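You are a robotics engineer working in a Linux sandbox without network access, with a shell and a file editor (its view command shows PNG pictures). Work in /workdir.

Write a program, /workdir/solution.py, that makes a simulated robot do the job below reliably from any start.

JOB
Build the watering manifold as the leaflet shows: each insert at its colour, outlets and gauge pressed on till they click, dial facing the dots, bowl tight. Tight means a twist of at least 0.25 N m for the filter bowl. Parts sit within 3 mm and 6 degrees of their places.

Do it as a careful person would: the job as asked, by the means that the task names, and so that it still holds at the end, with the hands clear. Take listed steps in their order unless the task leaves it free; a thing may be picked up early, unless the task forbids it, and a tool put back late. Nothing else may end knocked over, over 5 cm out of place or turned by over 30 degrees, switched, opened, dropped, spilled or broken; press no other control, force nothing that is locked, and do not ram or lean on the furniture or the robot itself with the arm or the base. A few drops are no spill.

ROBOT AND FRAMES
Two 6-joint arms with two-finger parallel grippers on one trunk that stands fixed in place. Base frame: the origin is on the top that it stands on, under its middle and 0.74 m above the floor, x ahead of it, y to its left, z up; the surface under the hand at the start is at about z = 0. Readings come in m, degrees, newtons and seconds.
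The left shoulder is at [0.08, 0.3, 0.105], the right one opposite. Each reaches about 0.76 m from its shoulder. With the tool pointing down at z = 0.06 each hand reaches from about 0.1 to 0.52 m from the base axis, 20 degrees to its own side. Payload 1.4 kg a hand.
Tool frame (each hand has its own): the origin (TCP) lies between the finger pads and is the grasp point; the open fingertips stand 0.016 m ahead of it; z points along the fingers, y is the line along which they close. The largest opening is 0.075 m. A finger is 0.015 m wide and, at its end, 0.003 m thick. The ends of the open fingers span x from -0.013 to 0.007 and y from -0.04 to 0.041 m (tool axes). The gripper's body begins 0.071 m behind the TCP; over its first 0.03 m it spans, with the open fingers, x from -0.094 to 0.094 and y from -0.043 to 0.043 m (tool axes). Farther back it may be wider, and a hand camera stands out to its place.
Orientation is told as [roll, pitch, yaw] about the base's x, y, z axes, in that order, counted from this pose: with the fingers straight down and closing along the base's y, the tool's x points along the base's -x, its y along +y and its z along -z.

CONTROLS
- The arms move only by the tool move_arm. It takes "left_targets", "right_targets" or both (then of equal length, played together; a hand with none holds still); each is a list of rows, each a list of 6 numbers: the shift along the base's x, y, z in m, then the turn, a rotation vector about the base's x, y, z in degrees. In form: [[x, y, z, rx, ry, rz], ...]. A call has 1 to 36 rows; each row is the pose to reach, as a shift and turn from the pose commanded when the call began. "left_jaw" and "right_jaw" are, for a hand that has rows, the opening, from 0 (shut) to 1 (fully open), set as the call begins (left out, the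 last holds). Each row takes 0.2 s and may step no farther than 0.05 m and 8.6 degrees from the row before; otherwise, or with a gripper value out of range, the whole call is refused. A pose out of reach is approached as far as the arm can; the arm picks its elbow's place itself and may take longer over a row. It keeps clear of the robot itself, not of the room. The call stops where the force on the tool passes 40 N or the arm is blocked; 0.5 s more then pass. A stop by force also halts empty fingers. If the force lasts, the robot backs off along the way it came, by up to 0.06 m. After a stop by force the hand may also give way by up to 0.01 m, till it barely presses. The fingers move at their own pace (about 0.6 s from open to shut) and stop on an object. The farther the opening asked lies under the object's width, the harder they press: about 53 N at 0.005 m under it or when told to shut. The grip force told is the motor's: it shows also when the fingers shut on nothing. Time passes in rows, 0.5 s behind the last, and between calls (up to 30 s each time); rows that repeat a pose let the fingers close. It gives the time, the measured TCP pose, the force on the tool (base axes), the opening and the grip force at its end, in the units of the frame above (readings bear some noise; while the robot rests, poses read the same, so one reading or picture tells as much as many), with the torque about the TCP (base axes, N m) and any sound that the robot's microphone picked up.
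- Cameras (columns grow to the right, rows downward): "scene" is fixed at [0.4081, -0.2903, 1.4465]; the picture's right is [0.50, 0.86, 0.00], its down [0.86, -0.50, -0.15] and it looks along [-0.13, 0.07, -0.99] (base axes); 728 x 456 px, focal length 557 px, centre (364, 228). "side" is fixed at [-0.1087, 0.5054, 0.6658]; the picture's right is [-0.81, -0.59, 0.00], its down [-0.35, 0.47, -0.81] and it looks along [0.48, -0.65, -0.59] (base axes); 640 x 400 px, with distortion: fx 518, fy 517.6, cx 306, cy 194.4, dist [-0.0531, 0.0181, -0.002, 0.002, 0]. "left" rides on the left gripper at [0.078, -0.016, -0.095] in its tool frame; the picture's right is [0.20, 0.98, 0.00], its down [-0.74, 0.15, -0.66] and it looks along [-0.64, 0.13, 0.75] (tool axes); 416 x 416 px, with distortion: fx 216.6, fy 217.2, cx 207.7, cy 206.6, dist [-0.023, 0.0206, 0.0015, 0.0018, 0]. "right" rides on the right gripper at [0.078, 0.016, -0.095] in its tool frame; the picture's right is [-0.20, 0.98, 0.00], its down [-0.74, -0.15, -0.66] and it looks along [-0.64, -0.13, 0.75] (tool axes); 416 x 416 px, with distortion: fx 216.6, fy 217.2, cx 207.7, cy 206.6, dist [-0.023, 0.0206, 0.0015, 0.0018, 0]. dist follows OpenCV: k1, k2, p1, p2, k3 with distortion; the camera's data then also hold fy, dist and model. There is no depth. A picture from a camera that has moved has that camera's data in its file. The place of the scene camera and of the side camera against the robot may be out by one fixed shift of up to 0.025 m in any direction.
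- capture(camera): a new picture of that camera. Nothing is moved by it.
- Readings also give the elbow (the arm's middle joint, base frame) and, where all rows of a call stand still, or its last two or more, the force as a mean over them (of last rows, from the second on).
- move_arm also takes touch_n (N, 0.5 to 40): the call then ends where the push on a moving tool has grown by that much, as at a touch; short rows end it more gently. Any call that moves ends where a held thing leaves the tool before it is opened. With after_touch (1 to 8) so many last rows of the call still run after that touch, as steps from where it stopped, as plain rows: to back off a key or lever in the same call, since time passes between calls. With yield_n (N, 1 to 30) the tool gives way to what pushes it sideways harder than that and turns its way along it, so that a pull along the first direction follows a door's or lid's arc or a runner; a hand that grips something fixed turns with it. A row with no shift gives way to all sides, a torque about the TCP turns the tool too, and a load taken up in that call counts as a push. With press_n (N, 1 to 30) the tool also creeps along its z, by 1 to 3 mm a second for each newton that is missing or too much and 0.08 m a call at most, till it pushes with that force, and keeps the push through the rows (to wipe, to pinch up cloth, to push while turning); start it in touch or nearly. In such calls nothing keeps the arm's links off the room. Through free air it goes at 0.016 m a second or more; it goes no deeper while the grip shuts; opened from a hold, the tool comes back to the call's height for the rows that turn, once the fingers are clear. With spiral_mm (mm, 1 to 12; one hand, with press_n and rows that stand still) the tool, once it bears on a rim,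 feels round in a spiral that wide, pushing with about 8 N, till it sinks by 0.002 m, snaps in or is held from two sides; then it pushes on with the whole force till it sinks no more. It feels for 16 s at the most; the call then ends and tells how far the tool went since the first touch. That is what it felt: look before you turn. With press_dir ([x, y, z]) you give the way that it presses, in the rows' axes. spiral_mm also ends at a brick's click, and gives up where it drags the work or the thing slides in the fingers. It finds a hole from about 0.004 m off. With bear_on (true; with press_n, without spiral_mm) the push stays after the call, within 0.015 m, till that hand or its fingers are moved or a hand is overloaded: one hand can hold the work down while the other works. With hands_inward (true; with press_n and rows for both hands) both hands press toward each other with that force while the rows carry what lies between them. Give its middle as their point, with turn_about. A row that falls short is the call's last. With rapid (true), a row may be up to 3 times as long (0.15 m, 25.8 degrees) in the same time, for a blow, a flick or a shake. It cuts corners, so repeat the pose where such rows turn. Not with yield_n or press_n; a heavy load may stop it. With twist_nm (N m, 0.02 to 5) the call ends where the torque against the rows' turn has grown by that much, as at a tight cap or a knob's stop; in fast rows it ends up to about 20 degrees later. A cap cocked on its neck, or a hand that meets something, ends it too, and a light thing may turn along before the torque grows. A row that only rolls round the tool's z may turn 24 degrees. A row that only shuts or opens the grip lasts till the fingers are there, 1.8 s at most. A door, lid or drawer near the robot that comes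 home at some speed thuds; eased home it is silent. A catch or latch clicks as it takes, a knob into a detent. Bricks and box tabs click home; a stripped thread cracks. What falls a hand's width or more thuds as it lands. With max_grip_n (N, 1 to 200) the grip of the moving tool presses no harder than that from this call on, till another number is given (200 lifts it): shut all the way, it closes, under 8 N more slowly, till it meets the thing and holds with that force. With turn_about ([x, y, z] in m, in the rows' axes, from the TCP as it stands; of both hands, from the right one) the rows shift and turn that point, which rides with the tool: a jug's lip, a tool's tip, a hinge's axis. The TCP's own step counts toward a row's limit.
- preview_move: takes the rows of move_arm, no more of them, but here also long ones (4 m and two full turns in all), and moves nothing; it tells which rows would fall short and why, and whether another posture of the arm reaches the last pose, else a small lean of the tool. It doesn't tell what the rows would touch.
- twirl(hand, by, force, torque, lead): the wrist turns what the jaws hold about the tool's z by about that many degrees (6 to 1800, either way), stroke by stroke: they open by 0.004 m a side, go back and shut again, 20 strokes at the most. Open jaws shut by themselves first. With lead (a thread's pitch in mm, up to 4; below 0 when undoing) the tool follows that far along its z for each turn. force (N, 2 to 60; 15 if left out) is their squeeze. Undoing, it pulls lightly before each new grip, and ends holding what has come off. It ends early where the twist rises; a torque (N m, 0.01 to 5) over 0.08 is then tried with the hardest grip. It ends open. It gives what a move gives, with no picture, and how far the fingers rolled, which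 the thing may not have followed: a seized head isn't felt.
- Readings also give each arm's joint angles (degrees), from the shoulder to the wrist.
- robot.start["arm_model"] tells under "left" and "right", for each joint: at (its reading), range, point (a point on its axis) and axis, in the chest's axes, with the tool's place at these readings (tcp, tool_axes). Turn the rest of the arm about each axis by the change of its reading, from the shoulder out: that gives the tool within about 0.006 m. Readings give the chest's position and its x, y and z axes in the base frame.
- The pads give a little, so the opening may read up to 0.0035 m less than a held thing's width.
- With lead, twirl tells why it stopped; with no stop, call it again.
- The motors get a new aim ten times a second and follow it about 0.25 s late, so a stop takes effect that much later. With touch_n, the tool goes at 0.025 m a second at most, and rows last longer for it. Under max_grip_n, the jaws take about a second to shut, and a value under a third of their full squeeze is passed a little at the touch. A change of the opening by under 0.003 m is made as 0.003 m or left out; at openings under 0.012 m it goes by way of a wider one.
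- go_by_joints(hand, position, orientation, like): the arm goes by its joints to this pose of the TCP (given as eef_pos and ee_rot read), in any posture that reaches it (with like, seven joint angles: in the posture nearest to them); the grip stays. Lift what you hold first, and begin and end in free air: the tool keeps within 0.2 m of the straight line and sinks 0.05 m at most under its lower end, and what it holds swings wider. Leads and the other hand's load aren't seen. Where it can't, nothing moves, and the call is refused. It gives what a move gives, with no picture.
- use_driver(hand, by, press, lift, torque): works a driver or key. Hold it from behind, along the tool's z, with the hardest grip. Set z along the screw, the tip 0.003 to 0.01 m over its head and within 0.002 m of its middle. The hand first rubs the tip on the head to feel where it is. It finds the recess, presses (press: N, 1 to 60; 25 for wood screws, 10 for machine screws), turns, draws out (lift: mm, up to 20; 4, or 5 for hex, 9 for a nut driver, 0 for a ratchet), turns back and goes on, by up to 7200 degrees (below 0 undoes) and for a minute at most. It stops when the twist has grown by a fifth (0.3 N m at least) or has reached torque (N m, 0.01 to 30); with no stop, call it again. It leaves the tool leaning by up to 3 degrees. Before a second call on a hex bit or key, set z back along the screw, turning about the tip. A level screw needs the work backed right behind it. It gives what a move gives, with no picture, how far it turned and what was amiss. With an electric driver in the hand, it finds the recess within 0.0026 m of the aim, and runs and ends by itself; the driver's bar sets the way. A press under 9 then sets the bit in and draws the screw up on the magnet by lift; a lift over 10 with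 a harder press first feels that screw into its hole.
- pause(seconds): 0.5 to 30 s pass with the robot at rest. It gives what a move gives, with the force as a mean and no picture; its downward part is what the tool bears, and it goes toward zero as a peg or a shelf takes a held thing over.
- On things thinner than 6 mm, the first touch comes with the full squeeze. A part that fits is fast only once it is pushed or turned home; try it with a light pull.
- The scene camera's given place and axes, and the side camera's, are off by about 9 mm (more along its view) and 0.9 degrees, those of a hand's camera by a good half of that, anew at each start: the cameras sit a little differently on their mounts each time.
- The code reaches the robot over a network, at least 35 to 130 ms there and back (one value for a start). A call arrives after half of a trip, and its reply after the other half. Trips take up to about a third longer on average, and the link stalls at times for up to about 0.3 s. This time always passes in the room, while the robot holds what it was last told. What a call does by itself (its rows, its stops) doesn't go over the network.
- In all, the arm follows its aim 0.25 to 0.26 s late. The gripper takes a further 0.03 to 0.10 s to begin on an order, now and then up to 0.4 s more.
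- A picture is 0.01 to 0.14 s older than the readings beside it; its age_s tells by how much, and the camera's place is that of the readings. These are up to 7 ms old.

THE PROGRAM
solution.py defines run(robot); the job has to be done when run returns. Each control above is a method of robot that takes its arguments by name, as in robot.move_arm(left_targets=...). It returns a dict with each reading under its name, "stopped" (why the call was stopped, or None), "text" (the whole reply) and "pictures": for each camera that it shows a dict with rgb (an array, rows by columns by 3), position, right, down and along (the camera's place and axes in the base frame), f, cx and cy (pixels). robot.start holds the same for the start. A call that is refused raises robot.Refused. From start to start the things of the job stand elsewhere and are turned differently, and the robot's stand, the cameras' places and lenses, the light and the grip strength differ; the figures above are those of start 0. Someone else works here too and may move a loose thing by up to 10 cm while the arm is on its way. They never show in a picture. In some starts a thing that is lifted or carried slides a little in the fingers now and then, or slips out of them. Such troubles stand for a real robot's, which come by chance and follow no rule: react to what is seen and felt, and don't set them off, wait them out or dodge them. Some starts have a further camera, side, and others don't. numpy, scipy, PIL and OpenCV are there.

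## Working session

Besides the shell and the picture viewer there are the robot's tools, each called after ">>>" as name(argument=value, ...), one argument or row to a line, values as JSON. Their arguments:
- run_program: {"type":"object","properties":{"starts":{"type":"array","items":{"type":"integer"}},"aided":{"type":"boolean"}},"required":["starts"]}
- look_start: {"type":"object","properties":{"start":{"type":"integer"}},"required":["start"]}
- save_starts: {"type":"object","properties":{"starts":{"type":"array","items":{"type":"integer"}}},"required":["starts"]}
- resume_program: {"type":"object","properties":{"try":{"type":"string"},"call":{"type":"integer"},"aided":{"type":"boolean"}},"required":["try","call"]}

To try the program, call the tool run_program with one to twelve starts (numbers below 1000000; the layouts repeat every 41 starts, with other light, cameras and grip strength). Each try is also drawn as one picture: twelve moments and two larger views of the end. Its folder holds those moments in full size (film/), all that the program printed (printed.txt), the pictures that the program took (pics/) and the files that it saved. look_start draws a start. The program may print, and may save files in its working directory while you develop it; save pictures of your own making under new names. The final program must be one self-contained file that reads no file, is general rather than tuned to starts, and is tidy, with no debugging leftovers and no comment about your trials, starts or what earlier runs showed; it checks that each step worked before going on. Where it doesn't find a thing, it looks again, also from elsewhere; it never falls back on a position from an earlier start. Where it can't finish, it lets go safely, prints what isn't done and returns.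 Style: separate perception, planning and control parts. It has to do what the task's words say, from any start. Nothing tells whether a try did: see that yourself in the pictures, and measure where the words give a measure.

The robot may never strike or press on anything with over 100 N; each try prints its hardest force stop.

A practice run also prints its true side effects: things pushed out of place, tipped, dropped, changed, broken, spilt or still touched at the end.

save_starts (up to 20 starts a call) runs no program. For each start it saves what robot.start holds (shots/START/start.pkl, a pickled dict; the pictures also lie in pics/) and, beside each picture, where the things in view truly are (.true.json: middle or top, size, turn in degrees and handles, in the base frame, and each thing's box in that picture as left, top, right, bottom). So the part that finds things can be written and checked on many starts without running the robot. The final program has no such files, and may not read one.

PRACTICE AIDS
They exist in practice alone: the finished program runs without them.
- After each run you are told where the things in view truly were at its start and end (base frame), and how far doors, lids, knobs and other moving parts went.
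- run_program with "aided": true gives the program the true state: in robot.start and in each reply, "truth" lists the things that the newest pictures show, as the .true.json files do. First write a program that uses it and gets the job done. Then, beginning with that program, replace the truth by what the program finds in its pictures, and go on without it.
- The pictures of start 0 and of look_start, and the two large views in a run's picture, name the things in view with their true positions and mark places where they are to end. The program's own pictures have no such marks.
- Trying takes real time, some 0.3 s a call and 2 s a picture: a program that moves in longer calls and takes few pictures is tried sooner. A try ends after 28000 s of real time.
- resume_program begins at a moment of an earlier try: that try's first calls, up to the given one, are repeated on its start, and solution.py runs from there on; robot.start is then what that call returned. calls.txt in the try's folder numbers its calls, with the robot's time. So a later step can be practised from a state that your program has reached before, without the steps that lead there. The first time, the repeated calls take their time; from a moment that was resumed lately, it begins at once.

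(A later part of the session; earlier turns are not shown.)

View /tmp/slip457.png

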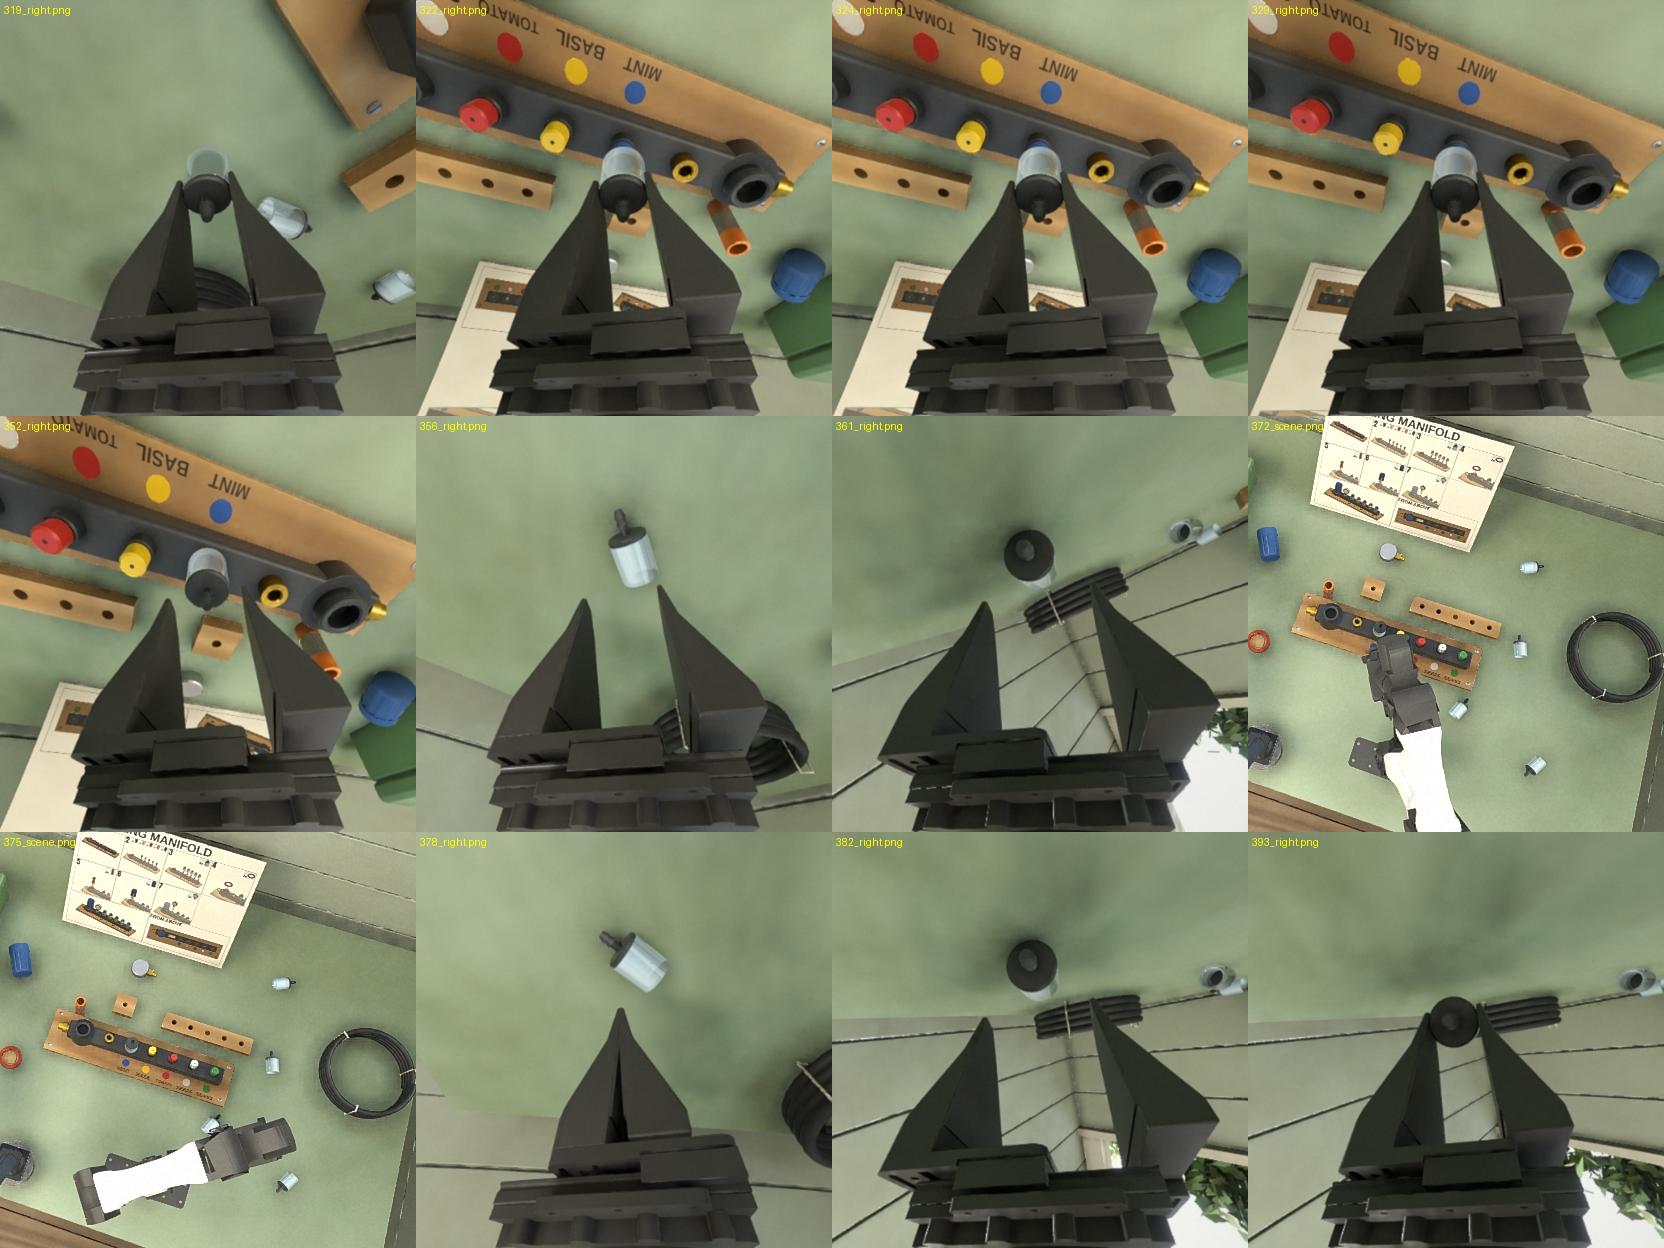

